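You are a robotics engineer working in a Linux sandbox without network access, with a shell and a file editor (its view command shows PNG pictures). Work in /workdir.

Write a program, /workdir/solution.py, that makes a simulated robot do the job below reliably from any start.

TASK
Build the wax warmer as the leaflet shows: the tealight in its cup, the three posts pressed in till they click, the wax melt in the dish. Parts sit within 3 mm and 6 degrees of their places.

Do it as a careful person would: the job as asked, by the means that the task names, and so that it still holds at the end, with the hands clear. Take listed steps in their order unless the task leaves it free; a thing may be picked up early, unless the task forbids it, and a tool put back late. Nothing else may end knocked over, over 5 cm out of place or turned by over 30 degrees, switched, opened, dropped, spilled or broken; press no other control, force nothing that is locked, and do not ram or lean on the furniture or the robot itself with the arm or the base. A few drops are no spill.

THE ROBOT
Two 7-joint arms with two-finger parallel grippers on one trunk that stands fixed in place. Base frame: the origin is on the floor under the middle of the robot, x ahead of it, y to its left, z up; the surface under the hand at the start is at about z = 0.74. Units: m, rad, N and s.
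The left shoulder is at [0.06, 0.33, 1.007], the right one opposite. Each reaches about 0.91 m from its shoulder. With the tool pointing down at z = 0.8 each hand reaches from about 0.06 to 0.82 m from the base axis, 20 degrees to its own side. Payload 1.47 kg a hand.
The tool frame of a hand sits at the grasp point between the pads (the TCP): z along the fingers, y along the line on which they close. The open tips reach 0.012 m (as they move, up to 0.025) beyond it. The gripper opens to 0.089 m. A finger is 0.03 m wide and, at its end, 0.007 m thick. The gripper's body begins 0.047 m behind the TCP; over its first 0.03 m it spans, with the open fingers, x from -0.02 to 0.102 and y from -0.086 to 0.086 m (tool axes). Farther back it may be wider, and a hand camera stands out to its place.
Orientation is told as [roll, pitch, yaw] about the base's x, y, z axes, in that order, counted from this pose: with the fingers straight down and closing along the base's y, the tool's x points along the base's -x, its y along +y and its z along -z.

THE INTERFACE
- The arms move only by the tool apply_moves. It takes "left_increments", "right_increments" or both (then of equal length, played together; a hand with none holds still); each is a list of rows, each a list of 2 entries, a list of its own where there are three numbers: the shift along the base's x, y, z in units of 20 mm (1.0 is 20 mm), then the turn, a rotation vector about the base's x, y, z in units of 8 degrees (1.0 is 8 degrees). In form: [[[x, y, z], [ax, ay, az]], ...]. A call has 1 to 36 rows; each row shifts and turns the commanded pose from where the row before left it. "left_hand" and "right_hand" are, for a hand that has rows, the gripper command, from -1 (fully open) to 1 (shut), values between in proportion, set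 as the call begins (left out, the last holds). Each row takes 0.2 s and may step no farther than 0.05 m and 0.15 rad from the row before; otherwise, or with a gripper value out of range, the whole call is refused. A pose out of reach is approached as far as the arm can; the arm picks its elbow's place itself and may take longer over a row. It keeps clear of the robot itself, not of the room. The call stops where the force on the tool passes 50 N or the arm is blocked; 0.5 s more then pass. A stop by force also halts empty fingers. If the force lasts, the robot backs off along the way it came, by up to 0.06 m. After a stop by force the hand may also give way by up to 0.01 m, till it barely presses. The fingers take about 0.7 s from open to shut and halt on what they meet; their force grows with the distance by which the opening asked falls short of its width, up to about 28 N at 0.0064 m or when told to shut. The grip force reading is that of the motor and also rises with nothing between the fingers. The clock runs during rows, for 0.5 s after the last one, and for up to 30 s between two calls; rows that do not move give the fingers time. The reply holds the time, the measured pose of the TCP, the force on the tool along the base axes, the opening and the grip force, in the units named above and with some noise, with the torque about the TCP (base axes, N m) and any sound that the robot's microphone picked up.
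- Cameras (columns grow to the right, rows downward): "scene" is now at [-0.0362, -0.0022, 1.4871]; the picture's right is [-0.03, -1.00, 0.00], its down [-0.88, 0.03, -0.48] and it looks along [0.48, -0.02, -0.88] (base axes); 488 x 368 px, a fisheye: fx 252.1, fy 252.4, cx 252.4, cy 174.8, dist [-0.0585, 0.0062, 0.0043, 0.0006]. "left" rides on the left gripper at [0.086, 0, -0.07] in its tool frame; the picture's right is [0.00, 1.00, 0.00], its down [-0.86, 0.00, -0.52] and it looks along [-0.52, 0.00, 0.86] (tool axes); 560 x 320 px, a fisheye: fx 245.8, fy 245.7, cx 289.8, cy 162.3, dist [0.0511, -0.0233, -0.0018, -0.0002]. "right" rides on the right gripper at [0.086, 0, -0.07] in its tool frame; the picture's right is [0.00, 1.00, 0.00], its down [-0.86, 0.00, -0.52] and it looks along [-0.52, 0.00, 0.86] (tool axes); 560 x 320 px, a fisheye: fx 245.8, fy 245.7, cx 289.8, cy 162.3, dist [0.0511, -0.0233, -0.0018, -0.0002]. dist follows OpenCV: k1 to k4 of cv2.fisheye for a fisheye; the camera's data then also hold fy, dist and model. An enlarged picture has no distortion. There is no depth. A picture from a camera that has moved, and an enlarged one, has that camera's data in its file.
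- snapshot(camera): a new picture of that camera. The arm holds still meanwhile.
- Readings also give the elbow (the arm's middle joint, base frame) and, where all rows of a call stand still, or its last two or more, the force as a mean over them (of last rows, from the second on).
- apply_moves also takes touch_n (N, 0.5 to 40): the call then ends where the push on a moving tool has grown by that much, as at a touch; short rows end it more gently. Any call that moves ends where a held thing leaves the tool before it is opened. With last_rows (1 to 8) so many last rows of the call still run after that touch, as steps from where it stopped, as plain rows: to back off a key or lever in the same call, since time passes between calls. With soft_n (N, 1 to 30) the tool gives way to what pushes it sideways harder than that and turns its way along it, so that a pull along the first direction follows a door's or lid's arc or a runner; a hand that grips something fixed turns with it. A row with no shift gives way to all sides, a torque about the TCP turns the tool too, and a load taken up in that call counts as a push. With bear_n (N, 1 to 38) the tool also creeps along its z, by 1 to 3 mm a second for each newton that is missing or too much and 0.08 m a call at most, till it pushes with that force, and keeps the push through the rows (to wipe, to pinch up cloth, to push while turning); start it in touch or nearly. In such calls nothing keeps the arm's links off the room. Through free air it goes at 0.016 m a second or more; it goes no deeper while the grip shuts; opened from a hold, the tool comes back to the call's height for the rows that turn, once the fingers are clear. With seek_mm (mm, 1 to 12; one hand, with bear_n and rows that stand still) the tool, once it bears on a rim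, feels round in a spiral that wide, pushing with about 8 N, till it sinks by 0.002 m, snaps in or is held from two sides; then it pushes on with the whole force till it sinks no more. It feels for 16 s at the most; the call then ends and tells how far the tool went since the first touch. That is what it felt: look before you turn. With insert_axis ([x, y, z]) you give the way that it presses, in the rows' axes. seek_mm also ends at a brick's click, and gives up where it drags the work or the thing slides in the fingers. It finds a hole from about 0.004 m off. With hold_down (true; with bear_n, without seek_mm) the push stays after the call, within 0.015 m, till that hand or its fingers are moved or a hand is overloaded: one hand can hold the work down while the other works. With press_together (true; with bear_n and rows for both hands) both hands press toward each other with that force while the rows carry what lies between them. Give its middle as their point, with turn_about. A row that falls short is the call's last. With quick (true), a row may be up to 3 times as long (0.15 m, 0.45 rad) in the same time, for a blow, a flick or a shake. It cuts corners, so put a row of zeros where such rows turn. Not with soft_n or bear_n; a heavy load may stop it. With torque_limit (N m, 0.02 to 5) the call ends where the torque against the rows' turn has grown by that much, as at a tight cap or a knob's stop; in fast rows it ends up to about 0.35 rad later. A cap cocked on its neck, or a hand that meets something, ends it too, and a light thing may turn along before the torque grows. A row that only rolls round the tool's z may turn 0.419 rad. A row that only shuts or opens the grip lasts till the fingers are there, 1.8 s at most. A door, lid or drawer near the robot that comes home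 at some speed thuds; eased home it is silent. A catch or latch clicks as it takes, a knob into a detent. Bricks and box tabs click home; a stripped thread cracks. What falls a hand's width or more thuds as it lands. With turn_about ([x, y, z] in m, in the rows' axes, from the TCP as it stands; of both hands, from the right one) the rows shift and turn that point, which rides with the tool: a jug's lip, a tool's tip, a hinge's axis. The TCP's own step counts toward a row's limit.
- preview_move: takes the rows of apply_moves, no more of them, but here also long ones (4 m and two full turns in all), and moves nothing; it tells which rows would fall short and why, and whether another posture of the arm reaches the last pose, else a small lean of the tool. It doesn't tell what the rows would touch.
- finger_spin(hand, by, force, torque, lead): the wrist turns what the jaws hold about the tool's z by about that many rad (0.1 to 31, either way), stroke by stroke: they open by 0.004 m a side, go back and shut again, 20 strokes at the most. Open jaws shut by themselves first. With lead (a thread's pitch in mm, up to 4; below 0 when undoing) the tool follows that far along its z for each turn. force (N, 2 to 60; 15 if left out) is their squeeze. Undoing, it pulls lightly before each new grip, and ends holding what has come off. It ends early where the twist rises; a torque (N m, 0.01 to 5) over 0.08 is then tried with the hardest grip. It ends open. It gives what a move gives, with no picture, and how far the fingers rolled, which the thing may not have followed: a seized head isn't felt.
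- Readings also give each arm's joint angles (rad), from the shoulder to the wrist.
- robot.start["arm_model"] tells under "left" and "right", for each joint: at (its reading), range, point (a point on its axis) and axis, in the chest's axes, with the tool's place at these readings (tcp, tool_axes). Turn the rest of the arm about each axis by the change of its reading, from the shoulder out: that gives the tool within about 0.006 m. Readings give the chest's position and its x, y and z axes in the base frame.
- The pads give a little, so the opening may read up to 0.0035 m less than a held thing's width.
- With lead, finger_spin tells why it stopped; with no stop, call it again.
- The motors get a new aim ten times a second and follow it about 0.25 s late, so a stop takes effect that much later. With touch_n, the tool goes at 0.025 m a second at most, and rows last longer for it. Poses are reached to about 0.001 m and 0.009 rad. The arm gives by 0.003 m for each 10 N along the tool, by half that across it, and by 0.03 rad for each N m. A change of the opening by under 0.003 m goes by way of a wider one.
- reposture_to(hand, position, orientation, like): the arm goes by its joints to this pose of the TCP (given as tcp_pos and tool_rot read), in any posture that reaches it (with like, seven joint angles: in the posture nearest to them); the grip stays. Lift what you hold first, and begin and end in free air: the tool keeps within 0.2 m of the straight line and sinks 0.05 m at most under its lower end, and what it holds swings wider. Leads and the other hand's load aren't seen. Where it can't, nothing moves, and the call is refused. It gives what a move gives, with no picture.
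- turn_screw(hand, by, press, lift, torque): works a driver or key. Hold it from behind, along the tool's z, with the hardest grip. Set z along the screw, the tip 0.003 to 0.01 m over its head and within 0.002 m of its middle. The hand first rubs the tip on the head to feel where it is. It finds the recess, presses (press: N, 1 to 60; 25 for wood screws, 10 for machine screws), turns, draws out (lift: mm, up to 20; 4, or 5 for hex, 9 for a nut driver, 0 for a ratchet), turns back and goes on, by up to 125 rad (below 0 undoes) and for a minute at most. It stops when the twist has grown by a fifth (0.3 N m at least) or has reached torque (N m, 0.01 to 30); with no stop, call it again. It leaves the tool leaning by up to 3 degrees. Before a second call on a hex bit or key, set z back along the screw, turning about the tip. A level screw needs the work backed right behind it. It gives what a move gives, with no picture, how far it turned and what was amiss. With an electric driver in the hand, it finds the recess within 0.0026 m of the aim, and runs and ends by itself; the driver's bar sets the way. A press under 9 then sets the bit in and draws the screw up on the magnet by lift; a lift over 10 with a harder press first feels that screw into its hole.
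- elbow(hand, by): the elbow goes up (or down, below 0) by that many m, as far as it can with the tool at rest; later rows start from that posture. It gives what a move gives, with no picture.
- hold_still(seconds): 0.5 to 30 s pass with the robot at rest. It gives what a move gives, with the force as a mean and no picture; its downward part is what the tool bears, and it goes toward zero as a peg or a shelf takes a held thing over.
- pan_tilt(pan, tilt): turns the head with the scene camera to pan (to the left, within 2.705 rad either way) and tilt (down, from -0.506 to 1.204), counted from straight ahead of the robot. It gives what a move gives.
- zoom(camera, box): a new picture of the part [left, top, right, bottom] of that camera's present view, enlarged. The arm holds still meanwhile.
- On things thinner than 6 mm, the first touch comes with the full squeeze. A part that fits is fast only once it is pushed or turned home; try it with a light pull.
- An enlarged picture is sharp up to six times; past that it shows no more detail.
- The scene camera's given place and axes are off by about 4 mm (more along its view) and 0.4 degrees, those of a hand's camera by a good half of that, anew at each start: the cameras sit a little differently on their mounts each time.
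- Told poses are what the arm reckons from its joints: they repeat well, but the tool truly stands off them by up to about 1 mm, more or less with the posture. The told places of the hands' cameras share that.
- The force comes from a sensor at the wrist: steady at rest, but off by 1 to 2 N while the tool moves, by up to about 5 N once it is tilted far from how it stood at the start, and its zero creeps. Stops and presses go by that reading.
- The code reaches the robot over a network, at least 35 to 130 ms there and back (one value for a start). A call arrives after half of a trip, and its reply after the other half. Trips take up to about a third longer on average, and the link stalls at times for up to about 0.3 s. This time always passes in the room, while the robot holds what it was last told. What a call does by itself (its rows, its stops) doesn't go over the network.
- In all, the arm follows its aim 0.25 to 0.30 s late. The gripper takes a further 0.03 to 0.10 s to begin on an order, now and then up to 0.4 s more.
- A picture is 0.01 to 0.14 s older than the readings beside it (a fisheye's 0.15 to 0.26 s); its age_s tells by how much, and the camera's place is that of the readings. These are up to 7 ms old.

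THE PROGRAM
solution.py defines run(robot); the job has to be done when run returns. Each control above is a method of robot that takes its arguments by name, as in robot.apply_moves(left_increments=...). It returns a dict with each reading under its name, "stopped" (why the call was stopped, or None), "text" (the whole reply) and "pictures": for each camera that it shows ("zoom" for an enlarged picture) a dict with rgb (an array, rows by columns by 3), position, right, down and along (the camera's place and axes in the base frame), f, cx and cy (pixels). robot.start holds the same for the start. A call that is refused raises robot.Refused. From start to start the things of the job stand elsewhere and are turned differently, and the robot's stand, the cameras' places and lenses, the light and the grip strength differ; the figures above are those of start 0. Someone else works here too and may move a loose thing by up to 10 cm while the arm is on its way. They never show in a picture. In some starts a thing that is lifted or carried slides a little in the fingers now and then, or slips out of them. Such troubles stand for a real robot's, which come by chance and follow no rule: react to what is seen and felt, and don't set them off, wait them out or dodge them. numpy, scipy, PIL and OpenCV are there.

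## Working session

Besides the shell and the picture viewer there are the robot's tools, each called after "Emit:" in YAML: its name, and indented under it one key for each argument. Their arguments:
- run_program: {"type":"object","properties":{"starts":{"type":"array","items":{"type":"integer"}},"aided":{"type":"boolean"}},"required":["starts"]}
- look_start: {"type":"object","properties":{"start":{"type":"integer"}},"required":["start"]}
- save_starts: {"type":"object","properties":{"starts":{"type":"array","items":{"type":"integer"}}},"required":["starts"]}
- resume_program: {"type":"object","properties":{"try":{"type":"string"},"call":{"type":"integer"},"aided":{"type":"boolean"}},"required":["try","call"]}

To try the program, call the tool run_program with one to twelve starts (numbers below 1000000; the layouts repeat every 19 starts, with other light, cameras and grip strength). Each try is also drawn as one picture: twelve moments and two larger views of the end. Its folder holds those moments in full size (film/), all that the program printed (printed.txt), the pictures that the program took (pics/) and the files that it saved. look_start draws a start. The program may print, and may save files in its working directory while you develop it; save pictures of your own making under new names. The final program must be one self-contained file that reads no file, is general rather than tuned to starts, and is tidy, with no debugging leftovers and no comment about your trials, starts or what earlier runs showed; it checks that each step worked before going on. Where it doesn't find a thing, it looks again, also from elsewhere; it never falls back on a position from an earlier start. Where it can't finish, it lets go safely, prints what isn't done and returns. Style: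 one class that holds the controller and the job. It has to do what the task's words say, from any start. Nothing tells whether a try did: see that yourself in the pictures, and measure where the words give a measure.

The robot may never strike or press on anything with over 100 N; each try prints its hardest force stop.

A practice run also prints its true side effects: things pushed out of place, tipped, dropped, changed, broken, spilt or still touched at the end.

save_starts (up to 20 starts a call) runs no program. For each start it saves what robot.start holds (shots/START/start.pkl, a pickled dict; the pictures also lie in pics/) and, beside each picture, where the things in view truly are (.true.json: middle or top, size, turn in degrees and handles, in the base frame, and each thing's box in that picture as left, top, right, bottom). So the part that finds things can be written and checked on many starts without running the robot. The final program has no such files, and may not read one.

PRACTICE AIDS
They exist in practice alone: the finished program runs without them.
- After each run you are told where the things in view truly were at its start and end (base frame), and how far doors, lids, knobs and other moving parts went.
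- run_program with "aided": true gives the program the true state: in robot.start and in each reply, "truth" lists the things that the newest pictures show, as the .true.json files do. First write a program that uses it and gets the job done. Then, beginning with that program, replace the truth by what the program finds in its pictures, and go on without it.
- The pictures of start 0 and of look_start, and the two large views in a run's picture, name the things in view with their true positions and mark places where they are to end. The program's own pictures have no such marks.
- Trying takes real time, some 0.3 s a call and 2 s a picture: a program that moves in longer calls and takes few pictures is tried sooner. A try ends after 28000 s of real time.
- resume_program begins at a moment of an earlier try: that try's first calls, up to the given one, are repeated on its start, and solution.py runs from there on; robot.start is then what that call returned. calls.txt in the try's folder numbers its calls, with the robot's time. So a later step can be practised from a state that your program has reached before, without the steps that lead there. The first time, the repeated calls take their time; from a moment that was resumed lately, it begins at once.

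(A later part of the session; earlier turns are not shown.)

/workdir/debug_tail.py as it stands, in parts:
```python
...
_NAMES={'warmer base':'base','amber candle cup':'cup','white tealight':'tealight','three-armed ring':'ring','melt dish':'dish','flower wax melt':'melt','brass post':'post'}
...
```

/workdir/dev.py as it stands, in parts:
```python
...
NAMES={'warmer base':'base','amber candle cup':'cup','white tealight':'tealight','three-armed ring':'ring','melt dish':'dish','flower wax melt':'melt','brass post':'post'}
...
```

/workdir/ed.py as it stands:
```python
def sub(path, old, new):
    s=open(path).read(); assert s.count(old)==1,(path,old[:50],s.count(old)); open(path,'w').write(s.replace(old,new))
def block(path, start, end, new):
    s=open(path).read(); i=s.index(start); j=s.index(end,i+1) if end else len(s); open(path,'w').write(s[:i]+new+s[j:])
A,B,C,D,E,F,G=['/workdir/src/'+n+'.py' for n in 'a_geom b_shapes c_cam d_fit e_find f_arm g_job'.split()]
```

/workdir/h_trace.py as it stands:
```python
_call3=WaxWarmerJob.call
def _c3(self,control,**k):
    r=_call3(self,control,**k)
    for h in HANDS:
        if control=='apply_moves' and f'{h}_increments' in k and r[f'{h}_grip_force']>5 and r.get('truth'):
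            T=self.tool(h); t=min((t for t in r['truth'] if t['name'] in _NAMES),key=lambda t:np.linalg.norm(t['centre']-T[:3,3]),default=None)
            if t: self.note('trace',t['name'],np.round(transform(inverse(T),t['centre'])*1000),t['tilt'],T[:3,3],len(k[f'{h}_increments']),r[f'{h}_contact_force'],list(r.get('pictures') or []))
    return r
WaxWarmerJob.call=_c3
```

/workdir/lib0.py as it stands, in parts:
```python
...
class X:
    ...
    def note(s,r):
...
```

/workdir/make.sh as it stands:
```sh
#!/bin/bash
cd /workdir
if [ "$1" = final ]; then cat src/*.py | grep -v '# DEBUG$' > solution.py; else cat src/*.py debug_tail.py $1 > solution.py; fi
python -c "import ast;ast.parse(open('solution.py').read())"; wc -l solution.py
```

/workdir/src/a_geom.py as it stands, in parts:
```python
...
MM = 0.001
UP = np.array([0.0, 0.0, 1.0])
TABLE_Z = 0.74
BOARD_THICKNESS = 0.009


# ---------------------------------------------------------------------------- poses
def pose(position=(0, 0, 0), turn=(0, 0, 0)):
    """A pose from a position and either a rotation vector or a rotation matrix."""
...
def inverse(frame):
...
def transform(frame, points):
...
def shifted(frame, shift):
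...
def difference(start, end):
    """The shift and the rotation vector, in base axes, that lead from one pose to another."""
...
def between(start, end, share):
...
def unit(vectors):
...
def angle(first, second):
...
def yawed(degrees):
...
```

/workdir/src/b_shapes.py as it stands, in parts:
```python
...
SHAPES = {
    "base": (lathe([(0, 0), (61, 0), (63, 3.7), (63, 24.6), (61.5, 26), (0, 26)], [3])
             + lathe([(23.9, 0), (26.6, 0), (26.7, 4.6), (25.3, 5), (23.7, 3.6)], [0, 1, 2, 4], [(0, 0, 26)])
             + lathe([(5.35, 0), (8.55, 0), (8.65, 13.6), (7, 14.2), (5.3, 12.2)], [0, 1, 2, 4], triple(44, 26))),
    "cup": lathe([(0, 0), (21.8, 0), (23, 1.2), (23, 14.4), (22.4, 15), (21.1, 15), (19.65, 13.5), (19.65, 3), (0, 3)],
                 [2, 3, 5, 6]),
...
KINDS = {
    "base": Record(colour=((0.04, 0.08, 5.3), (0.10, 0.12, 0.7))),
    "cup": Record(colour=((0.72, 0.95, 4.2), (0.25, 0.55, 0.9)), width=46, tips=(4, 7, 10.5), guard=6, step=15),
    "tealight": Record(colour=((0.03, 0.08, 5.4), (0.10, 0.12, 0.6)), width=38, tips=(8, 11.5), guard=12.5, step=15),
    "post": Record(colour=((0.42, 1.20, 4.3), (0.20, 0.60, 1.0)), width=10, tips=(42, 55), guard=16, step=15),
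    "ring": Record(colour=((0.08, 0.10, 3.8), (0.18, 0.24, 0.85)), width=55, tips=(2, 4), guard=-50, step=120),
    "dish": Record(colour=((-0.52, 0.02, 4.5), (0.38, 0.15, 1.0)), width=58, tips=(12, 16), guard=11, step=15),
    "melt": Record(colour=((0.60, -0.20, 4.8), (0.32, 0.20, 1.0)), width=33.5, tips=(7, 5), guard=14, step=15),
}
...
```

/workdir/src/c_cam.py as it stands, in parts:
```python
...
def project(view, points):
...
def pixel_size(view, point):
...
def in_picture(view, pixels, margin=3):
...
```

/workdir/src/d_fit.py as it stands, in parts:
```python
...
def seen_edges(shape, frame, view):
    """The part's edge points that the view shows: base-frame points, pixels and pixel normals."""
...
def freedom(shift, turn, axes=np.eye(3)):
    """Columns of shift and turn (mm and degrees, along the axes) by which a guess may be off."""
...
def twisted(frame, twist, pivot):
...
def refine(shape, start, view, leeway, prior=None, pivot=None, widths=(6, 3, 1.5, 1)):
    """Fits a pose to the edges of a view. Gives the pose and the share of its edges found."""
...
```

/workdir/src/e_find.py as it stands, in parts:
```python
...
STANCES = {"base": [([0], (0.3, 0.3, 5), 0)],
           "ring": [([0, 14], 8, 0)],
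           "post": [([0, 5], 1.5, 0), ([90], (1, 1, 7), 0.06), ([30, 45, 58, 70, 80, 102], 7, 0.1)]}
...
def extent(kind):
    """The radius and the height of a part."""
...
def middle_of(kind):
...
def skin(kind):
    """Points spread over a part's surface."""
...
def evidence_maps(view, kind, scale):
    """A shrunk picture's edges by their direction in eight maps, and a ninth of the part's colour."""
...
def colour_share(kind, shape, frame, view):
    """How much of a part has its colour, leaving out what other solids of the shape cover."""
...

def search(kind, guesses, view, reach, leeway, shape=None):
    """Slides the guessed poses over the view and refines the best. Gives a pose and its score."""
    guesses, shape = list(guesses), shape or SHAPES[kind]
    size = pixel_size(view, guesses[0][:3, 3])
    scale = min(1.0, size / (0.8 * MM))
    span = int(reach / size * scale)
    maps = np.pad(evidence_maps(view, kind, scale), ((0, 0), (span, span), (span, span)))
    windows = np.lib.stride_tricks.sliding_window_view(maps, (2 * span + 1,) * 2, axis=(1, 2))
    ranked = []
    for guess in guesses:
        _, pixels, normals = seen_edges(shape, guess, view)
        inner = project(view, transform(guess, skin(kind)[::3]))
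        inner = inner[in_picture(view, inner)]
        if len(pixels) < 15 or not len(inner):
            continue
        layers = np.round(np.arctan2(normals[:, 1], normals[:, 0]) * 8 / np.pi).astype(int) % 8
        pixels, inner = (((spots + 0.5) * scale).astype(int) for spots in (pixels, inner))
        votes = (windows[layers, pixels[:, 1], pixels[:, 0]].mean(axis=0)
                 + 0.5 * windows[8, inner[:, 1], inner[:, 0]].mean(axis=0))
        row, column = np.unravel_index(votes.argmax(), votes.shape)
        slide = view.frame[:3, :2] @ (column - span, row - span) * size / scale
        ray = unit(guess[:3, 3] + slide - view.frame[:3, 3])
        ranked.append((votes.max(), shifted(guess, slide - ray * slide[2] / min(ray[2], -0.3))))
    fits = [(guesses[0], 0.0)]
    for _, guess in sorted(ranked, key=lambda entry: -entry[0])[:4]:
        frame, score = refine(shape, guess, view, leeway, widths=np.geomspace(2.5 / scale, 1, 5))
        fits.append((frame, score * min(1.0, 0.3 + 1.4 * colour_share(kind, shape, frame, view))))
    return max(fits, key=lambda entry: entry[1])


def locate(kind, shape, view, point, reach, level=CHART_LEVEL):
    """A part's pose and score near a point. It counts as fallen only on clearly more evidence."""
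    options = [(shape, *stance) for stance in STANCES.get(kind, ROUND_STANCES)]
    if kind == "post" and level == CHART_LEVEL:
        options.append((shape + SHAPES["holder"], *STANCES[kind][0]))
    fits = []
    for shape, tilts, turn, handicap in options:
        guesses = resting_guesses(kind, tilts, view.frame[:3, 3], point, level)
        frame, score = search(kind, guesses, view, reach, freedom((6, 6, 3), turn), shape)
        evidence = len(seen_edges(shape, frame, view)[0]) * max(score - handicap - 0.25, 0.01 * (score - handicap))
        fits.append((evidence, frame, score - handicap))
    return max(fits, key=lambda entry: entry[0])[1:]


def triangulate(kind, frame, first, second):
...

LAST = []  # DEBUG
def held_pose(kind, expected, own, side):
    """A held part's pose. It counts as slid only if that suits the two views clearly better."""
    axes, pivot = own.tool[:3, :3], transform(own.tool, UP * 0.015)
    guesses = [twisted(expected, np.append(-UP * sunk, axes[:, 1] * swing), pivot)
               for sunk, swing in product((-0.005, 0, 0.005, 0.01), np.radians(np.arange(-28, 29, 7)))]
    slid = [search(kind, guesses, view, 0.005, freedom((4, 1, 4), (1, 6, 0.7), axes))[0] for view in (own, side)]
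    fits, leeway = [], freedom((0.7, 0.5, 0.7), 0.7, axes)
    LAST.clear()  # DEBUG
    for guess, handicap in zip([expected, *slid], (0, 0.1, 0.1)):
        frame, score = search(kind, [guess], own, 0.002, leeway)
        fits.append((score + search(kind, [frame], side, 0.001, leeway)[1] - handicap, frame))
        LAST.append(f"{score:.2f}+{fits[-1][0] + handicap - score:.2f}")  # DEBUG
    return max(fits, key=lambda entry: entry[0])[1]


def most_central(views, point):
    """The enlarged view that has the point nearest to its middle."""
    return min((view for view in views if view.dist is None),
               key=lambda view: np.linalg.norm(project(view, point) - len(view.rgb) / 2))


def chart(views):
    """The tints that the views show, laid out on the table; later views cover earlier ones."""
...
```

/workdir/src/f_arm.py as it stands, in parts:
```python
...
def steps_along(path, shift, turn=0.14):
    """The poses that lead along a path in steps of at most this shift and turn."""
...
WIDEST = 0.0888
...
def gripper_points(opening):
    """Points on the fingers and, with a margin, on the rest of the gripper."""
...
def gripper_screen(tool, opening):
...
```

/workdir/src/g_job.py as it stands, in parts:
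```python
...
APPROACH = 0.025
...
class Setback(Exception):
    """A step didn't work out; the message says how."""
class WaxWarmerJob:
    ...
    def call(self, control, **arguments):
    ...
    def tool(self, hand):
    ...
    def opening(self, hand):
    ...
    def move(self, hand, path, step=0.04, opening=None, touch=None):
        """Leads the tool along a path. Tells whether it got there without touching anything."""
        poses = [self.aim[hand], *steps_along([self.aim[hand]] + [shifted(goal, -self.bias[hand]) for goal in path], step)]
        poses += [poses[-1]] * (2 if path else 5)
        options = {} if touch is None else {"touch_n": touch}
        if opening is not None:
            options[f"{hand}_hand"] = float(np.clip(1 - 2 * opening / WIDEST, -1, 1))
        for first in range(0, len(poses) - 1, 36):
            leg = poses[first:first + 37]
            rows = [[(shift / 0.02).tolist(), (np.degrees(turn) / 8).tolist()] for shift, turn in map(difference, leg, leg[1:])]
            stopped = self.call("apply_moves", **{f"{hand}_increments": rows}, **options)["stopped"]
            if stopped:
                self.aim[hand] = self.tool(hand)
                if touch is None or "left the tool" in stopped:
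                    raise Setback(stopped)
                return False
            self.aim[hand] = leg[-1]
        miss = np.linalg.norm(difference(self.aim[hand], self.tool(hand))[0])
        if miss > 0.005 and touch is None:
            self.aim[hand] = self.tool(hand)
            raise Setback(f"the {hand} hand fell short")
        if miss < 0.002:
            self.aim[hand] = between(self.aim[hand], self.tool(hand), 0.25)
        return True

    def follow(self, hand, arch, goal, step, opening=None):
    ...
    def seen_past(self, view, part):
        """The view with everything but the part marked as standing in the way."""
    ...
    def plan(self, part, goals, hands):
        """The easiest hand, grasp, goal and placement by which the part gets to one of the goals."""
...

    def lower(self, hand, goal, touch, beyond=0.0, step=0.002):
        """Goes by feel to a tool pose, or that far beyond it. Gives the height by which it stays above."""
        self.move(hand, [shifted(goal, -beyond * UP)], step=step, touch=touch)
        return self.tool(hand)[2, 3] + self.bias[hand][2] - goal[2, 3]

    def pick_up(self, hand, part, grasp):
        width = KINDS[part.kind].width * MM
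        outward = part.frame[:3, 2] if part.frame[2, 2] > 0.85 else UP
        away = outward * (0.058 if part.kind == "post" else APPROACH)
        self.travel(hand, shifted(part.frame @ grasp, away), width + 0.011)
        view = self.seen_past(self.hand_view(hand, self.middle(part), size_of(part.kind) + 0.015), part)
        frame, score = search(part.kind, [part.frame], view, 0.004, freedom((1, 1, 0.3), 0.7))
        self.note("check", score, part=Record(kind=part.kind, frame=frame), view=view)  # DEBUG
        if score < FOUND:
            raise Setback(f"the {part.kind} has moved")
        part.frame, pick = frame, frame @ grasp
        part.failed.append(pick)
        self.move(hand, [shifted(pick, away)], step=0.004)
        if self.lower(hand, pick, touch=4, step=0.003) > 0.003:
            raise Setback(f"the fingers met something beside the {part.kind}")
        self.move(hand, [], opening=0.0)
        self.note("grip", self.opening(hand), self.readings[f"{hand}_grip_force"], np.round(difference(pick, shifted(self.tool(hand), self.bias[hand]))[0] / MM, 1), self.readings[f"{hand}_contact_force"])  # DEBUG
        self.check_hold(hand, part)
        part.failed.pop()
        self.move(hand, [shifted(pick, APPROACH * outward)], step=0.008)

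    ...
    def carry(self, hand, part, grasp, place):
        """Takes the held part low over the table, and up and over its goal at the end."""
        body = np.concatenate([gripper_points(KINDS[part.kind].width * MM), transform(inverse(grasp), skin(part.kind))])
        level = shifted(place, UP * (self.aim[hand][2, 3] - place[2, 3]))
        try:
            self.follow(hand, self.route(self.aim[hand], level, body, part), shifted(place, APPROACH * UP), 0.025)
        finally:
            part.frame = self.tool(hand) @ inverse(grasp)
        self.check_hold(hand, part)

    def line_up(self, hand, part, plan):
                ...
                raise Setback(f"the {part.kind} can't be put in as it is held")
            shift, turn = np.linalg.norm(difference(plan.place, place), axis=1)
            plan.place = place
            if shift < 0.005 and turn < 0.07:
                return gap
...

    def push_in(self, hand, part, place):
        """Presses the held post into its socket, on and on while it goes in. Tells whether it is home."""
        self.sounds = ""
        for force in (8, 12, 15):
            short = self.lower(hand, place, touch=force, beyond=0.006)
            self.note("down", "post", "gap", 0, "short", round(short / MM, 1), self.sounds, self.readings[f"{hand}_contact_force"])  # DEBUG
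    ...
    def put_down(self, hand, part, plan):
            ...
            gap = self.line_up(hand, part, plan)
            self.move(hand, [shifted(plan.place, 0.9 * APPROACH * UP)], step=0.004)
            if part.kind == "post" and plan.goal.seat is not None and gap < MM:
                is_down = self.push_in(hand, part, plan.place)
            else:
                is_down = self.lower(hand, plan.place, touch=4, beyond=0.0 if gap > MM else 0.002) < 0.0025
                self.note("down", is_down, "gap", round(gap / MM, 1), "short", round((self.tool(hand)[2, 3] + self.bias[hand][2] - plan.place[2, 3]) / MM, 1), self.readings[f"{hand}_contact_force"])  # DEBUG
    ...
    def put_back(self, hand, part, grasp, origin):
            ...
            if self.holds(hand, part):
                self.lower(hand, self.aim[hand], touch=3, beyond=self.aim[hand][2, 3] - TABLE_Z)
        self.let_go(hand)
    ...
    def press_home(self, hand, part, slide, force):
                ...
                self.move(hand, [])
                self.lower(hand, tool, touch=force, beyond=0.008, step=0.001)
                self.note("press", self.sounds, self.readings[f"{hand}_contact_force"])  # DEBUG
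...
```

```bash
cd /workdir
python - <<'P'
from ed import *
block(E,'def search(','def locate(','''def votes_for(kind, shape, guesses, view, reach):
    """For each guessed pose: how well it suits the view when slid by up to reach, and the slid pose."""
    size = pixel_size(view, guesses[0][:3, 3])
    scale = min(1.0, size / (0.8 * MM))
    span = int(reach / size * scale)
    maps = np.pad(evidence_maps(view, kind, scale), ((0, 0), (span, span), (span, span)))
    windows = np.lib.stride_tricks.sliding_window_view(maps, (2 * span + 1,) * 2, axis=(1, 2))
    for guess in guesses:
        _, pixels, normals = seen_edges(shape, guess, view)
        inner = project(view, transform(guess, skin(kind)[::3]))
        inner = inner[in_picture(view, inner)]
        if len(pixels) < 15 or not len(inner):
            yield 0.0, guess
            continue
        layers = np.round(np.arctan2(normals[:, 1], normals[:, 0]) * 8 / np.pi).astype(int) % 8
        pixels, inner = (((spots + 0.5) * scale).astype(int) for spots in (pixels, inner))
        votes = (windows[layers, pixels[:, 1], pixels[:, 0]].mean(axis=0)
                 + 0.5 * windows[8, inner[:, 1], inner[:, 0]].mean(axis=0))
        row, column = np.unravel_index(votes.argmax(), votes.shape)
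        slide = view.frame[:3, :2] @ (column - span, row - span) * size / scale
        ray = unit(guess[:3, 3] + slide - view.frame[:3, 3])
        yield votes.max(), shifted(guess, slide - ray * slide[2] / min(ray[2], -0.3))


def search(kind, guesses, view, reach, leeway, shape=None):
    """Slides the guessed poses over the view and refines the best. Gives a pose and its score."""
    guesses, shape = list(guesses), shape or SHAPES[kind]
    widths = np.geomspace(max(2.5, 2 * MM / pixel_size(view, guesses[0][:3, 3])), 1, 5)
    fits = []
    for _, guess in sorted(votes_for(kind, shape, guesses, view, reach), key=lambda entry: -entry[0])[:4]:
        frame, score = refine(shape, guess, view, leeway, widths=widths)
        fits.append((frame, score * min(1.0, 0.3 + 1.4 * colour_share(kind, shape, frame, view))))
    return max(fits, key=lambda entry: entry[1])


''')
block(E,'LAST = []','def most_central','''LAST = []  # DEBUG
def held_pose(kind, expected, own, side):
    """A held part's pose from two views. It may have sunk, or been pushed up or swung, between the pads."""
    shape, axes, pivot = SHAPES[kind], own.tool[:3, :3], transform(own.tool, UP * 0.015)
    downward = unit(axes[:, 1] * axes[2, 1] - UP)
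    deepest = 0.006 + 1.2 * SLIDE * extent(kind)[1]
    slides = list(product(np.r_[0:deepest:0.002, -0.002:-deepest / 2:-0.002], (0, -0.003, 0.003), range(-20, 21, 4)))
    guesses = [twisted(expected, np.append(sunk * downward + aside * np.cross(downward, axes[:, 1]),
                                           np.radians(swing) * axes[:, 1]), pivot) for sunk, aside, swing in slides]
    doubts = np.array([0.03 * bool(sunk) + 0.06 * bool(aside) + 0.05 * bool(swing) + 0.004 * abs(swing)
                       for sunk, aside, swing in slides])
    votes = np.sum([[vote for vote, _ in votes_for(kind, shape, guesses, view, reach)]
                    for view, reach in ((own, 0), (side, 0.001))], axis=0)
    fits, leeway = [], freedom((0.8, 0.5, 0.8), (0.6, 1, 0.6), axes)
    for k in {slides.index((0, 0, 0)), *np.argsort(doubts / 2 - votes)[:12]}:
        frame, score = refine(shape, guesses[k], own, leeway, pivot=pivot)
        fits.append((score + refine(shape, frame, side, leeway, widths=(3, 1.5, 1))[1] - doubts[k], frame))
        fits[-1] += (f"{score:.2f} {fits[-1][0]:.2f} {slides[k][0] / MM:.0f},{slides[k][1] / MM:.0f},{slides[k][2]}",)  # DEBUG
    LAST[:] = [max(fits, key=lambda entry: entry[0])[2]]  # DEBUG
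    return max(fits, key=lambda entry: entry[0])[1]


''')
sub(A,'BOARD_THICKNESS = 0.009\n','BOARD_THICKNESS = 0.009\nSLIDE = 0.25  # the share of its height by which a held part may sink in the fingers\n')
P
cat >> dev.py <<'P'
def unpack(v):
    v=Record(**v); v.rgb=np.float32(cv2.imdecode(v.rgb,1)); v.screens=[]; return v
def kept(f):
    d=pickle.load(open(f,'rb')); J=WaxWarmerJob.__new__(WaxWarmerJob); J.readings=d['readings']; J.holders=[]; J.bias=d['bias']
    J.base,*J.parts=[Record(kind=k,frame=fr,seat=s) for k,fr,s in d['parts']]
    part=next(p for p in J.parts if p.seat is None); return d,J,part
def truth_err(J,kind,f):
    c=transform(f,middle_of(kind)); T=[t for t in J.readings['truth'] if NAMES.get(t['name'])==kind]
    if not T: return None
    t=min(T,key=lambda t:np.linalg.norm(c-t['centre']))
    if kind=='ring': c=min((transform(f@yawed(y),(0.011,0,0.005)) for y in(0,120,240)),key=lambda p:np.linalg.norm(p-t['centre']))
    return np.round((c-t['centre'])*1000,1),round(angle(f[:3,2],UP),1),t['tilt']
P
cat > t6.py <<'P'
from dev import *
rng=np.random.default_rng(0); E_={}
for f in sorted(glob.glob(sys.argv[1])):
    d,J,part=kept(f); h=d['hand']; own,side=unpack(d['own']),unpack(d['side']); k=d['kind']
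    if len(sys.argv)>2 and k not in sys.argv[2]: continue
    own.screens=[gripper_screen(own.tool,J.opening(h))]; side.screens=own.screens+[gripper_screen(side.tool,WIDEST)]; side=J.seen_past(side,part)
    e0=own.tool@inverse(d['grasp']); t=time.time(); r0=truth_err(J,k,e0)
    for mode in (0,1):
        if mode and abs(r0[0][2])>3: continue
        e=shifted(e0,UP*mode*rng.uniform(0.1,0.3)*extent(k)[1])
        fr=held_pose(k,e,own,side); r=truth_err(J,k,fr); E_.setdefault((k,mode),[]).append([np.hypot(*r[0][:2]),abs(r[0][2]),abs(r[1]-r[2])])
        if np.abs(r[0]).max()>3 or abs(r[1]-r[2])>2.5: print(f[5:-9],k,mode,'nominal',*r0,'->',*LAST,*r,f'lean {angle(-own.tool[:3,2],UP):.0f} {time.time()-t:.1f}s',flush=True)
for k,v in E_.items(): print(k,len(v),np.round(np.mean(v,0),1),np.round(np.max(v,0),1))
P
export OMP_NUM_THREADS=1; time (python t6.py 'runs/020_*/k*held.pkl' post > o1 & python t6.py 'runs/021_*/k*held.pkl' post >o2; wait); cat o1 o2
```

```text
020_start4/k106 post 0 nominal [-2.9  8.5 -6.7] 0.2 1 -> 0.58 0.99 14,0,0 [ -3.    8.4 -20.7] 0.4 1 lean 30 4.0s
020_start4/k115 post 0 nominal [-0.9  8.2 -7.2] 0.5 1 -> 0.55 0.90 -12,3,0 [-3.9  7.9  4.9] 1.1 1 lean 30 4.0s
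020_start5/k158 post 0 nominal [-7.8  4.9 24.5] 0.3 14 -> 0.58 0.97 26,-3,16 [-3.2  1.3 -2.2] 15.8 14 lean 0 4.1s
('post', 0) 28 [2.1 1.7 0.5] [ 8.9 20.7  1.8]
('post', 1) 19 [1.4 0.8 0.3] [2.9 2.5 0.8]
('post', 0) 18 [1.5 0.4 0.4] [3.  1.7 0.9]
('post', 1) 17 [1.4 0.5 0.3] [3.  1.3 0.8]
real	3m38.412s
user	6m28.841s
sys	0m0.349s
```

```bash
cd /workdir && export OMP_NUM_THREADS=1; time (python t6.py 'runs/020_*/k*held.pkl' cup,tealight,ring,dish,melt > o1 & python t6.py 'runs/021_*/k*held.pkl' cup,tealight,ring,dish,melt >o2; wait); cat o1 o2
```

```text
('cup', 0) 6 [0.6 0.3 0.4] [0.9 0.7 0.5]
('cup', 1) 6 [0.6 0.4 0.4] [0.9 0.8 0.6]
('tealight', 0) 6 [0.7 0.9 0.4] [0.9 1.4 0.8]
('tealight', 1) 6 [0.6 0.8 0.4] [0.9 1.2 0.8]
('ring', 0) 6 [1.2 0.8 0.4] [2.7 2.1 0.7]
('ring', 1) 5 [0.9 0.9 0.4] [2.2 2.2 0.6]
('dish', 0) 6 [0.7 0.4 0.4] [1.2 0.9 0.5]
('dish', 1) 6 [0.7 0.4 0.4] [1.2 0.9 0.5]
('melt', 0) 6 [0.9 0.3 0.2] [1.7 0.5 0.6]
('melt', 1) 6 [0.8 0.2 0.2] [1.6 0.4 0.5]
('cup', 0) 6 [0.7 0.3 0.3] [1.7 0.7 0.6]
('cup', 1) 6 [0.7 0.4 0.3] [1.7 0.7 0.7]
('tealight', 0) 6 [0.8 0.8 0.4] [1.1 1.8 0.6]
('tealight', 1) 5 [0.7 0.8 0.4] [1.  1.8 0.6]
('ring', 0) 6 [0.8 0.4 0.4] [1.7 0.7 0.7]
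('dish', 0) 6 [0.7 0.5 0.4] [1.3 0.9 0.6]
('dish', 1) 6 [0.7 0.5 0.4] [1.3 0.9 0.6]
('melt', 0) 6 [0.7 0.4 0.4] [1.3 0.6 0.6]
('melt', 1) 6 [0.9 0.6 0.6] [1.9 1.1 1.9]
('ring', 1) 4 [0.9 0.4 0.4] [1.8 0.6 0.6]
real	2m25.536s
user	4m40.176s
sys	0m0.228s
```

```bash
cd /workdir && python - <<'P'
from ed import *
sub(G,'''        miss = np.linalg.norm(difference(self.aim[hand], self.tool(hand))[0])
        if miss > 0.005 and touch is None:
            self.aim[hand] = self.tool(hand)
            raise Setback(f"the {hand} hand fell short")
        if miss < 0.002:
            self.aim[hand] = between(self.aim[hand], self.tool(hand), 0.25)
        return True
''','''        if touch is None:
            miss = np.linalg.norm(difference(self.aim[hand], self.tool(hand))[0])
            self.aim[hand] = between(self.aim[hand], self.tool(hand), 0.25 if miss < 0.002 else 1)
            if miss > 0.008 and path:
                raise Setback(f"the {hand} hand fell short")
        return True
''')
sub(G,'''        """Goes by feel to a tool pose, or that far beyond it. Gives the height by which it stays above."""
        self.move(hand, [shifted(goal, -beyond * UP)], step=step, touch=touch)
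''','''        """Goes by feel along a path, and that far beyond it. Gives the height by which it stays above."""
        *waypoints, goal = path
        self.aim[hand] = self.tool(hand)
        self.move(hand, [*waypoints, shifted(goal, -beyond * UP)], step=step, touch=touch)
''')
sub(G,'def lower(self, hand, goal,','def lower(self, hand, path,')
sub(G,'''        self.move(hand, [shifted(pick, away)], step=0.004)
        if self.lower(hand, pick, touch''','''        if self.lower(hand, [shifted(pick, away), pick], touch''')
sub(G,'''        body = np.concatenate([gripper_points(KINDS[part.kind].width * MM), transform(inverse(grasp), skin(part.kind))])
''','''        slide = SLIDE * extent(part.kind)[1]
        held = [transform(inverse(grasp), skin(part.kind)) - sunk * place[2, :3] for sunk in (0, slide)]
        body = np.concatenate([gripper_points(KINDS[part.kind].width * MM), *held])
''')
sub(G,'shifted(place, APPROACH * UP), 0.025)','shifted(place, (APPROACH + slide) * UP), 0.025)')
sub(G,'''            shift, turn = np.linalg.norm(difference(plan.place, place), axis=1)
            plan.place = place
            if shift < 0.005 and turn < 0.07:''','''            shift, turn = difference(plan.place, place)
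            plan.place = place
            if np.linalg.norm(shift[:2]) < 0.005 and np.linalg.norm(turn) < 0.07:''')
sub(G,'''    def push_in(self, hand, part, place):''','''    def push_in(self, hand, part, path):''')
sub(G,'short = self.lower(hand, place, touch=force, beyond=0.006)','short, path = self.lower(hand, path, touch=force, beyond=0.006), path[-1:]')
sub(G,'''            self.move(hand, [shifted(plan.place, 0.9 * APPROACH * UP)], step=0.004)
''','''            self.move(hand, [shifted(plan.place, 0.022 * UP)], step=0.004)
            path = [shifted(plan.place, 0.02 * UP), plan.place]
''')
sub(G,'self.push_in(hand, part, plan.place)','self.push_in(hand, part, path)')
sub(G,'self.lower(hand, plan.place, touch=4','self.lower(hand, path, touch=4')
sub(G,'self.lower(hand, self.aim[hand], touch=3','self.lower(hand, [self.aim[hand]], touch=3')
sub(G,'self.lower(hand, tool, touch=force','self.lower(hand, [tool], touch=force')
sub(B,'tips=(42, 55)','tips=(36, 50)')
sub(B,'tips=(7, 5)','tips=(6.5, 4.5)')
sub(E,'"ring": [([0, 14], 8, 0)]','"ring": [([0, 14], 8, 0), ([26, 40], 8, 0.04)]')
sub(E,'options.append((shape + SHAPES["holder"], *STANCES[kind][0]))','options.insert(0, (shape + SHAPES["holder"], *STANCES[kind][0]))')
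sub(E,'''        fits.append((evidence, frame, score - handicap))
''','''        fits.append((evidence, frame, score - handicap))
        if fits[0][2] > 0.6:
            break
''')
P
cat > h_drop.py <<'P'
DROPS=dict(post=3)
SHARE=(0.0,1.0)
_rng=np.random.default_rng()
_DROPPED=set()
_carry=WaxWarmerJob.carry; _move=WaxWarmerJob.move
def _carry2(self,hand,part,grasp,place):
    self._drop=part if id(part) not in _DROPPED and DROPS.get(part.kind,0)>0 else None
    try: _carry(self,hand,part,grasp,place)
    finally: self._drop=None
def _move2(self,hand,path,step=0.04,opening=None,touch=None):
    part=getattr(self,'_drop',None)
    if part is None or len(path)<3: return _move(self,hand,path,step,opening,touch)
    _DROPPED.add(id(part)); DROPS[part.kind]-=1; self._drop=None
    P=[self.aim[hand],*steps_along([self.aim[hand]]+[shifted(g,-self.bias[hand]) for g in path],step)]
    n=int(np.clip(len(P)-_rng.integers(1,5) if SHARE is None else _rng.uniform(*SHARE)*len(P),1,len(P)-1))
    _move(self,hand,[shifted(g,self.bias[hand]) for g in P[:n]],step+0.001)
    _move(self,hand,[shifted(g,self.bias[hand]) for g in P[n:n+3]],step+0.001,opening=self.opening(hand)+0.008)
    _move(self,hand,[],opening=0.0)
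    self.call('snapshot',camera='scene'); self.call('snapshot',camera=hand)
    self.note('DROP',part.kind,n,len(P),self.tool(hand)[:3,3],[(t['centre'],t['tilt']) for t in self.readings.get('truth',[]) if _NAMES.get(t['name'])==part.kind and (part.kind!='post' or t['tilt']>2)])
    raise Setback('the held thing left the tool')
WaxWarmerJob.carry=_carry2; WaxWarmerJob.move=_move2
P
./make.sh h_drop.py
```

```text
1482 solution.py
```

Emit:
run_program:
  starts: [0,4,5,12]
  aided: true

```text
start 0: the program ran to its end; ended at 736 s after 370 calls; force stops 0; side effects: none; picture: runs/022_start0/film.png
truly, at the start (base frame, m): warmer base middle [0.655, -0.103, 0.76], turned -94.0 degrees; amber candle cup middle [0.505, -0.095, 0.747], turned -131.0 degrees; white tealight middle [0.765, -0.175, 0.752], turned -157.0 degrees; three-armed ring middle [0.471, 0.113, 0.745], turned -80.0 degrees; melt dish middle [0.728, -0.25, 0.761], turned 161.0 degrees; flower wax melt middle [0.533, -0.288, 0.749], turned -140.0 degrees; brass post middle [0.737, 0.165, 0.794], turned 90.0 degrees; brass post middle [0.737, 0.105, 0.794], turned 90.0 degrees; brass post middle [0.737, 0.045, 0.794], turned 90.0 degrees; post board middle [0.675, 0.105, 0.754], turned -90.0 degrees; dish board middle [0.675, -0.335, 0.744], turned -90.0 degrees
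truly, at the end (base frame, m): warmer base middle [0.655, -0.103, 0.76], turned -94.0 degrees; amber candle cup middle [0.654, -0.103, 0.773], turned -136.0 degrees; white tealight middle [0.654, -0.103, 0.782], turned -176.0 degrees; three-armed ring middle [0.666, -0.103, 0.849], turned -94.0 degrees; melt dish middle [0.656, -0.102, 0.859], turned -173.0 degrees; flower wax melt middle [0.655, -0.101, 0.867], turned -124.0 degrees; brass post middle [0.636, -0.063, 0.812], turned 36.0 degrees; brass post middle [0.698, -0.106, 0.812], turned 15.0 degrees; brass post middle [0.63, -0.139, 0.812], turned 83.0 degrees; teal t-shirt middle [0.673, 0.434, 0.79], its own corners (two of the hem, then the upper outer ends) [[0.772, 0.391, 0.746], [0.74, 0.41, 0.745], [0.77, 0.474, 0.775], [0.77, 0.459, 0.748]], the middle of its top edge [0.615, 0.456, 0.822], 12% lying open; washing basket middle [0.67, 0.44, 0.782], turned -90.0 degrees; dish board middle [0.675, -0.335, 0.744], turned -90.0 degrees
Setback: the held thing left the tool
Setback: the post isn't in its seat
Setback: the post can't be gripped where it is
Setback: the post isn't in its seat
Setback: the held thing left the tool
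Setback: the post has moved
Setback: the held thing left the tool
The wax warmer is built.

start 4: the program ran to its end; ended at 584 s after 316 calls; force stops 0; side effects: none; picture: runs/022_start4/film.png
truly, at the start (base frame, m): warmer base middle [0.742, -0.137, 0.76], turned 1.0 degrees; amber candle cup middle [0.559, -0.314, 0.753], turned -81.0 degrees; white tealight middle [0.527, -0.15, 0.752], turned 159.0 degrees; three-armed ring middle [0.591, 0.017, 0.754], turned -17.0 degrees; melt dish middle [0.568, -0.45, 0.753], turned -105.0 degrees; flower wax melt middle [0.683, -0.457, 0.749], turned 67.0 degrees; brass post middle [0.737, 0.165, 0.794], turned 90.0 degrees; brass post middle [0.737, 0.105, 0.794], turned 90.0 degrees; brass post middle [0.737, 0.045, 0.794], turned 90.0 degrees; dish board middle [0.675, -0.335, 0.744], turned -90.0 degrees; teal t-shirt middle [0.673, 0.434, 0.79], its own corners (two of the hem, then the upper outer ends) [[0.772, 0.391, 0.746], [0.74, 0.41, 0.745], [0.77, 0.474, 0.775], [0.77, 0.459, 0.748]], the middle of its top edge [0.615, 0.456, 0.822], 12% lying open; washing basket middle [0.67, 0.44, 0.782], turned -90.0 degrees
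truly, at the end (base frame, m): warmer base middle [0.742, -0.137, 0.76], turned 1.0 degrees; amber candle cup middle [0.742, -0.136, 0.773], turned -6.0 degrees; white tealight middle [0.742, -0.136, 0.782], turned 142.0 degrees; three-armed ring middle [0.752, -0.143, 0.849], turned -120.0 degrees; melt dish middle [0.743, -0.137, 0.859], turned -75.0 degrees; flower wax melt middle [0.743, -0.137, 0.867], turned 150.0 degrees; brass post middle [0.704, -0.159, 0.812], turned 120.0 degrees; brass post middle [0.78, -0.158, 0.812], turned 69.0 degrees; brass post middle [0.742, -0.093, 0.812], turned 97.0 degrees; teal t-shirt middle [0.673, 0.434, 0.79], its own corners (two of the hem, then the upper outer ends) [[0.772, 0.391, 0.746], [0.74, 0.41, 0.745], [0.77, 0.474, 0.775], [0.77, 0.459, 0.748]], the middle of its top edge [0.615, 0.456, 0.822], 12% lying open; washing basket middle [0.67, 0.44, 0.782], turned -90.0 degrees; dish board middle [0.675, -0.335, 0.744], turned -90.0 degrees
Setback: the held thing left the tool
Setback: the held thing left the tool
Setback: the held thing left the tool
The wax warmer is built.

start 5: the program ran to its end; ended at 721 s after 365 calls; force stops 0; side effects: none; picture: runs/022_start5/film.png
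truly, at the start (base frame, m): warmer base middle [0.456, 0.028, 0.76], turned -24.0 degrees; amber candle cup middle [0.458, -0.278, 0.753], turned -63.0 degrees; white tealight middle [0.556, -0.214, 0.761], turned -161.0 degrees; three-armed ring middle [0.489, 0.255, 0.754], turned -17.0 degrees; melt dish middle [0.642, -0.21, 0.761], turned -100.0 degrees; flower wax melt middle [0.627, 0.037, 0.749], turned 15.0 degrees; brass post middle [0.637, 0.315, 0.794], turned 90.0 degrees; brass post middle [0.637, 0.255, 0.794], turned 90.0 degrees; brass post middle [0.637, 0.195, 0.794], turned 90.0 degrees; dish board middle [0.57, -0.197, 0.744], turned -88.0 degrees; teal t-shirt middle [0.573, 0.584, 0.79], its own corners (two of the hem, then the upper outer ends) [[0.672, 0.541, 0.746], [0.64, 0.56, 0.745], [0.67, 0.624, 0.775], [0.67, 0.609, 0.748]], the middle of its top edge [0.514, 0.606, 0.822], 12% lying open; washing basket middle [0.57, 0.59, 0.782], turned -90.0 degrees; wax warmer leaflet middle [0.803, -0.038, 0.873], turned -94.0 degrees
truly, at the end (base frame, m): warmer base middle [0.456, 0.028, 0.76], turned -24.0 degrees; amber candle cup middle [0.456, 0.028, 0.773], turned -23.0 degrees; white tealight middle [0.456, 0.028, 0.782], turned -132.0 degrees; three-armed ring middle [0.46, 0.038, 0.849], turned -24.0 degrees; melt dish middle [0.456, 0.028, 0.859], turned -34.0 degrees; flower wax melt middle [0.456, 0.027, 0.867], turned 22.0 degrees; brass post middle [0.482, -0.007, 0.812], turned 41.0 degrees; brass post middle [0.474, 0.068, 0.812], turned -26.0 degrees; brass post middle [0.412, 0.023, 0.812], turned 46.0 degrees; teal t-shirt middle [0.573, 0.584, 0.79], its own corners (two of the hem, then the upper outer ends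) [[0.672, 0.541, 0.746], [0.64, 0.56, 0.745], [0.67, 0.624, 0.775], [0.67, 0.609, 0.748]], the middle of its top edge [0.514, 0.606, 0.822], 12% lying open; folded teal t-shirt middle [0.629, -0.529, 0.769], turned -89.0 degrees; washing basket middle [0.57, 0.59, 0.782], turned -90.0 degrees; folded teal t-shirt middle [0.646, -0.524, 0.749], turned -91.0 degrees; post board middle [0.575, 0.255, 0.754], turned -90.0 degrees; dish board middle [0.57, -0.197, 0.744], turned -88.0 degrees
Setback: the tealight has moved
Setback: stopped in row 12 (left hand): the held thing left the tool; the commanded pose is now the measured one
Setback: the held thing left the tool
Setback: the post can't be gripped where it is
Setback: stopped in row 1 (left hand): the held thing left the tool; the commanded pose is now the measured one
Setback: the held thing left the tool
Setback: the post isn't in its seat
The wax warmer is built.

start 12: the program ran to its end; ended at 288 s after 159 calls; force stops 0; side effects: none; picture: runs/022_start12/film.png
truly, at the start (base frame, m): warmer base middle [0.581, -0.082, 0.76], turned -88.0 degrees; amber candle cup middle [0.55, -0.236, 0.755], turned -34.0 degrees; white tealight middle [0.63, -0.461, 0.752], turned 118.0 degrees; three-armed ring middle [0.404, -0.071, 0.745], turned 31.0 degrees; melt dish middle [0.504, -0.321, 0.761], turned -6.0 degrees; flower wax melt middle [0.388, -0.216, 0.749], turned -96.0 degrees; brass post middle [0.637, 0.165, 0.794], turned 90.0 degrees; brass post middle [0.637, 0.105, 0.794], turned 90.0 degrees; brass post middle [0.637, 0.045, 0.794], turned 90.0 degrees; teal t-shirt middle [0.573, 0.434, 0.79], its own corners (two of the hem, then the upper outer ends)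 [[0.672, 0.391, 0.746], [0.64, 0.41, 0.745], [0.67, 0.474, 0.775], [0.67, 0.459, 0.748]], the middle of its top edge [0.515, 0.456, 0.822], 12% lying open; dish board middle [0.575, -0.335, 0.744], turned -90.0 degrees; washing basket middle [0.57, 0.44, 0.782], turned -90.0 degrees
truly, at the end (base frame, m): warmer base middle [0.581, -0.082, 0.76], turned -88.0 degrees; amber candle cup middle [0.582, -0.082, 0.773], turned -22.0 degrees; white tealight middle [0.581, -0.082, 0.782], turned 133.0 degrees; three-armed ring middle [0.404, -0.071, 0.745], turned 31.0 degrees; melt dish middle [0.504, -0.321, 0.761], turned -6.0 degrees; flower wax melt middle [0.388, -0.216, 0.749], turned -96.0 degrees; brass post middle [0.637, 0.165, 0.794], turned 90.0 degrees; brass post middle [0.702, -0.004, 0.749], turned -95.0 degrees; brass post middle [0.637, 0.045, 0.794], turned 90.0 degrees; teal t-shirt middle [0.573, 0.434, 0.79], its own corners (two of the hem, then the upper outer ends) [[0.672, 0.391, 0.746], [0.64, 0.41, 0.745], [0.67, 0.474, 0.775], [0.67, 0.459, 0.748]], the middle of its top edge [0.515, 0.456, 0.822], 12% lying open; washing basket middle [0.57, 0.44, 0.782], turned -90.0 degrees; dish board middle [0.575, -0.335, 0.744], turned -90.0 degrees; folded teal t-shirt middle [0.629, -0.679, 0.769], turned -89.0 degrees; folded teal t-shirt middle [0.646, -0.674, 0.749], turned -91.0 degrees
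Setback: the held thing left the tool
Setback: the post can't be gripped where it is
Setback: the post can't be gripped where it is
Setback: the post can't be gripped where it is
Setback: the post can't be gripped where it is
Setback: the post can't be gripped where it is
Setback: the post can't be gripped where it is
Not done: not in place are post, post, post, ring, dish, melt
```

```bash
cd /workdir; for d in runs/022_*; do ./brief.sh $d | head -30; done
```

```text
== runs/022_start0 801s c370
205s c95 DROP post 14 15 [ 0.695 -0.105 0.893] [([0.685, -0.119, 0.774], 90)]
207s c97 SETBACK the held thing left the tool
217s c102 seated 0.28 [ 4.1 2. -0.3] 2.1 | err [18.7 14.3 37.2] tilt 2.0 90 v019
217s c102 SETBACK the post isn't in its seat
227s c106 second right post 0.63 | err [-0.8 0.2 -2. ] tilt 88.5 90 v021
232s c106 SETBACK the post can't be gripped where it is
239s c109 seated 0.28 [ 3.5 2.3 -0.1] 3.7 | err [19.5 14. 37.3] tilt 3.6 90 v023
239s c109 SETBACK the post isn't in its seat
249s c113 second right post 0.52 | err [-0.7 0.6 -2.2] tilt 90.0 90 v025
250s c113 plan right False 2 15.2 lean 45 45 cost 5.0
255s c115 check 0.36 | err [-0.5 -0.2 -2.2] tilt 90.0 90 v026
326s c152 DROP post 8 14 [ 0.653 -0.016 0.883] [([0.649, -0.009, 0.75], 99)]
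329s c154 SETBACK the held thing left the tool
353s c160 spot post 0.4 | err [-9.5 22.4 28.4] tilt 55.3 99
367s c162 inspect right post 0.51 | err [-0.5 0.6 -4.2] tilt 91.5 99 v034
371s c164 second right post 0.64 | err [-0. 0.7 -0.7] tilt 100.7 99 v035
372s c164 plan left True 1 17.1 lean 26 15 cost 7.0
383s c168 check 0.5 | err [-1.3 -3.3 0.3] tilt 101.2 99 v036
402s c177 sidebase 0.0 [0. 0. 0.]
406s c177 held 0.58 1.01 4,3,0 [ 4.5 -0.1 -4.4] | err [ 2.6 0.4 -1.3] tilt 88.3 88 v037
418s c183 sidebase 0.0 [0. 0. 0.]
452s c194 spot post 0.56 | err [-23.6 1.3 39.8] tilt 6.2 90
460s c196 inspect right post 0.36 | err [-0.4 -0.2 -3.2] tilt 90.6 90 v041
464s c198 second right post 0.45 | err [-0.7 1.8 -3.8] tilt 90.3 90 v042
465s c198 plan right True 2 14.0 lean 30 60 cost 5.0
469s c200 check 0.28 | err [ 8.1 0.4 -0.3] tilt 90.2 90 v043
472s c202 SETBACK the post has moved
497s c212 second right post 0.68 | err [ 1. -0.3 1.5] tilt 89.4 90 v045
497s c212 plan right True 1 14.4 lean 55 35 cost 5.0
== runs/022_start12 322s c159
164s c83 inspect left post 0.75 | err [-0.4 2.8 1.3] tilt 0.4 0 v016
168s c85 check 0.6 | err [-0.6 3.3 -0.4] tilt 0.4 0 v017
179s c91 heard thud
183s c94 DROP post 8 14 [ 0.629 -0.011 0.892] [([0.702, -0.004, 0.749], 97)]
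185s c96 SETBACK the held thing left the tool
204s c104 inspect right post 0.49 | err [-0.9 -3.1 1.5] tilt 91.5 97 v018
209s c106 second right post 0.62 | err [-0. -1.3 -3. ] tilt 94.3 97 v019
209s c106 SETBACK the post can't be gripped where it is
228s c114 inspect right post 0.49 | err [-0.8 0. -2.2] tilt 90.6 97 v020
232s c116 second right post 0.63 | err [-0. -2.2 -2. ] tilt 99.2 97 v021
233s c116 SETBACK the post can't be gripped where it is
251s c124 inspect right post 0.5 | err [-0.2 -0.4 -1.5] tilt 90.3 97 v022
255s c126 second right post 0.63 | err [-0.3 -2.1 -2. ] tilt 99.1 97 v023
255s c126 SETBACK the post can't be gripped where it is
273s c134 inspect right post 0.51 | err [ 1.2 -1.8 -5. ] tilt 91.9 97 v024
278s c136 second right post 0.63 | err [-0.2 -1.7 -2.2] tilt 97.9 97 v025
278s c136 SETBACK the post can't be gripped where it is
295s c144 inspect right post 0.51 | err [ 1.4 -1.8 -4.4] tilt 91.8 97 v026
300s c146 second right post 0.63 | err [-0. -1.8 -2. ] tilt 97.9 97 v027
300s c146 SETBACK the post can't be gripped where it is
315s c154 inspect right post 0.49 | err [-0.9 -0.3 -1.7] tilt 90.4 97 v028
318s c156 second right post 0.64 | err [-0.3 -2.2 -1.8] tilt 98.6 97 v029
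319s c156 SETBACK the post can't be gripped where it is
322s c159 VERDICT FAIL cu 1.0,-0,0 te 0.0,0,0 ri 166.3,-104,0 di 251.1,-98,0 me 235.0,-118,0 po 209.3,-18,0 po 100.0,-63,97 po 94.8,-18,0 t 288.4
== runs/022_start4 643s c316
189s c93 heard thud
192s c96 DROP post 9 17 [ 0.758 -0.04 0.894] []
194s c98 SETBACK the held thing left the tool
221s c106 inspect right post 0.54 | err [ 0. -2.9 -0.1] tilt 0.2 0 v018
268s c127 seated 0.55 [ 0.1 0.1 -0.6] 0.4 | err [ 0.4 -2.7 -1.3] tilt 0.2 0 v024
297s c146 DROP post 2 9 [ 0.737 -0.026 0.875] []
299s c148 SETBACK the held thing left the tool
316s c156 inspect right post 0.68 | err [ 1. -1.5 -2.7] tilt 0.5 0 v027
372s c184 plan left True 6 5.3 lean 31 30 cost 0.0
393s c195 DROP post 9 18 [ 0.714 -0.043 0.883] []
397s c197 SETBACK the held thing left the tool
643s c316 VERDICT OK cu 1.0,-0,0 te 1.0,0,0 ri 0.7,0,0 di 1.0,0,0 me 1.0,0,0 po -0.1,0,0 po -0.6,0,0 po 0.0,0,0 t 583.5
== runs/022_start5 802s c365
117s c57 check 0.022635972931114152 | err [-29.3 -65.3 0.7] tilt 0.9 0 v010
119s c59 SETBACK the tealight has moved
177s c96 inspect left post 0.65 | err [-2.9 -1.2 -2. ] tilt 0.5 0 v018
196s c105 SETBACK stopped in row 12 (left hand): the held thing left the tool; the commanded pose is now the measured one
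222s c111 spot post 0.33 | err [-45.5 -88.9 79.9] tilt 0.0 0
254s c115 inspect left post 0.6 | err [-4.4 -0. -4.2] tilt 0.6 0 v020
260s c117 check 0.68 | err [-2.7 -0.3 -0.4] tilt 0.1 0 v021
284s c127 held 0.56 1.01 0,0,0 [ 0.3 -0.3 0.7] | err [-2.7 -0.4 -0.9] tilt 0.2 0 v023
292s c129 down post gap 0 short 10.4 [-0.1, -0.4, -0.7]
333s c156 DROP post 4 14 [0.554 0.161 0.869] [([0.591, 0.267, 0.754], 90)]
335s c158 SETBACK the held thing left the tool
358s c164 spot post 0.49 | err [-22.7 -35.2 29.8] tilt 45.4 90
372s c166 inspect left post 0.38 | err [-1.6 -5.3 -3.4] tilt 104.8 90 v029
377s c168 second left post 0.52 | err [-2.5 -3.3 -6.2] tilt 93.4 90 v030
377s c168 SETBACK the post can't be gripped where it is
399s c178 second left post 0.6 | err [-1.6 -1.8 -2.9] tilt 91.2 90 v032
399s c178 plan left True 1 13.4 lean 45 45 cost 5.0
422s c187 SETBACK stopped in row 1 (left hand): the held thing left the tool; the commanded pose is now the measured one
446s c197 second left post 0.62 | err [-1.9 -1.6 -2.3] tilt 90.9 90 v035
447s c197 plan left True 1 13.4 lean 45 45 cost 5.0
521s c225 inspect left post 0.68 | err [-2.7 -0. -1.2] tilt 0.5 0 v042
542s c236 DROP post 19 20 [0.411 0.024 0.889] [([0.358, -0.225, 0.745], 90)]
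544s c238 SETBACK the held thing left the tool
547s c241 seated 0.08655317934151902 [ 3.5 -2.5 0. ] 1.7 | err [-68.3 26.1 -0.2] tilt 1.8 0 v045
547s c241 SETBACK the post isn't in its seat
551s c243 inspect left post 0.24 | err [-33.3 29.7 -35.2] tilt 90.6 0 v046
562s c249 spot post 0.54 | err [-6.6 8.3 39.8] tilt 5.1 90
572s c253 second right post 0.67 | err [ 0.6 -1.5 2.3] tilt 89.7 90 v048
574s c253 plan left True 26 15.9 lean 30 60 cost 5.0
```

```bash
cd /workdir && r=runs/022_start; python mont.py pics/m.png 4 0.6 ${r}12/v018* ${r}12/v019* ${r}0/v020* ${r}0/v021* ${r}0/v041* ${r}0/v042* ${r}0/v043* ${r}5/v030*; grep -E " c(179|18[0-7]) " ${r}5/log.txt | sed -E 's/ +/ /g' | cut -c1-130;  for s in 0 5; do ./brief.sh $r$s | tail -n +31; done
```

```text
408s c180 check 0.54 | err [-2.1 -0.2 0.4] tilt 89.8 90 v033
413s c182 grip 0.0099 27.6 [0.8 0.2 0.3] [-0.7, 0.0, 0.2]
422s c187 SETBACK stopped in row 1 (left hand): the held thing left the tool; the commanded pose is now the measured one
501s c214 check 0.37 | err [-0.7 0.5 -0.5] tilt 90.5 90 v046
576s c251 DROP post 1 14 [0.71 0.003 0.875] []
578s c253 SETBACK the held thing left the tool
783s c359 sidebase 0.38 [-1.8 2.2 0.5]
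801s c370 VERDICT OK cu 1.0,-0,0 te 1.0,0,0 ri 0.0,0,0 di 1.4,0,0 me 2.0,0,0 po 0.3,0,0 po -0.9,0,0 po -0.2,0,0 t 736.0
802s c365 VERDICT OK cu 0.0,-0,0 te 0.0,0,0 ri -0.2,0,0 di 0.0,0,0 me 1.0,0,0 po -0.4,0,0 po -0.1,0,0 po 0.3,0,0 t 720.9
```

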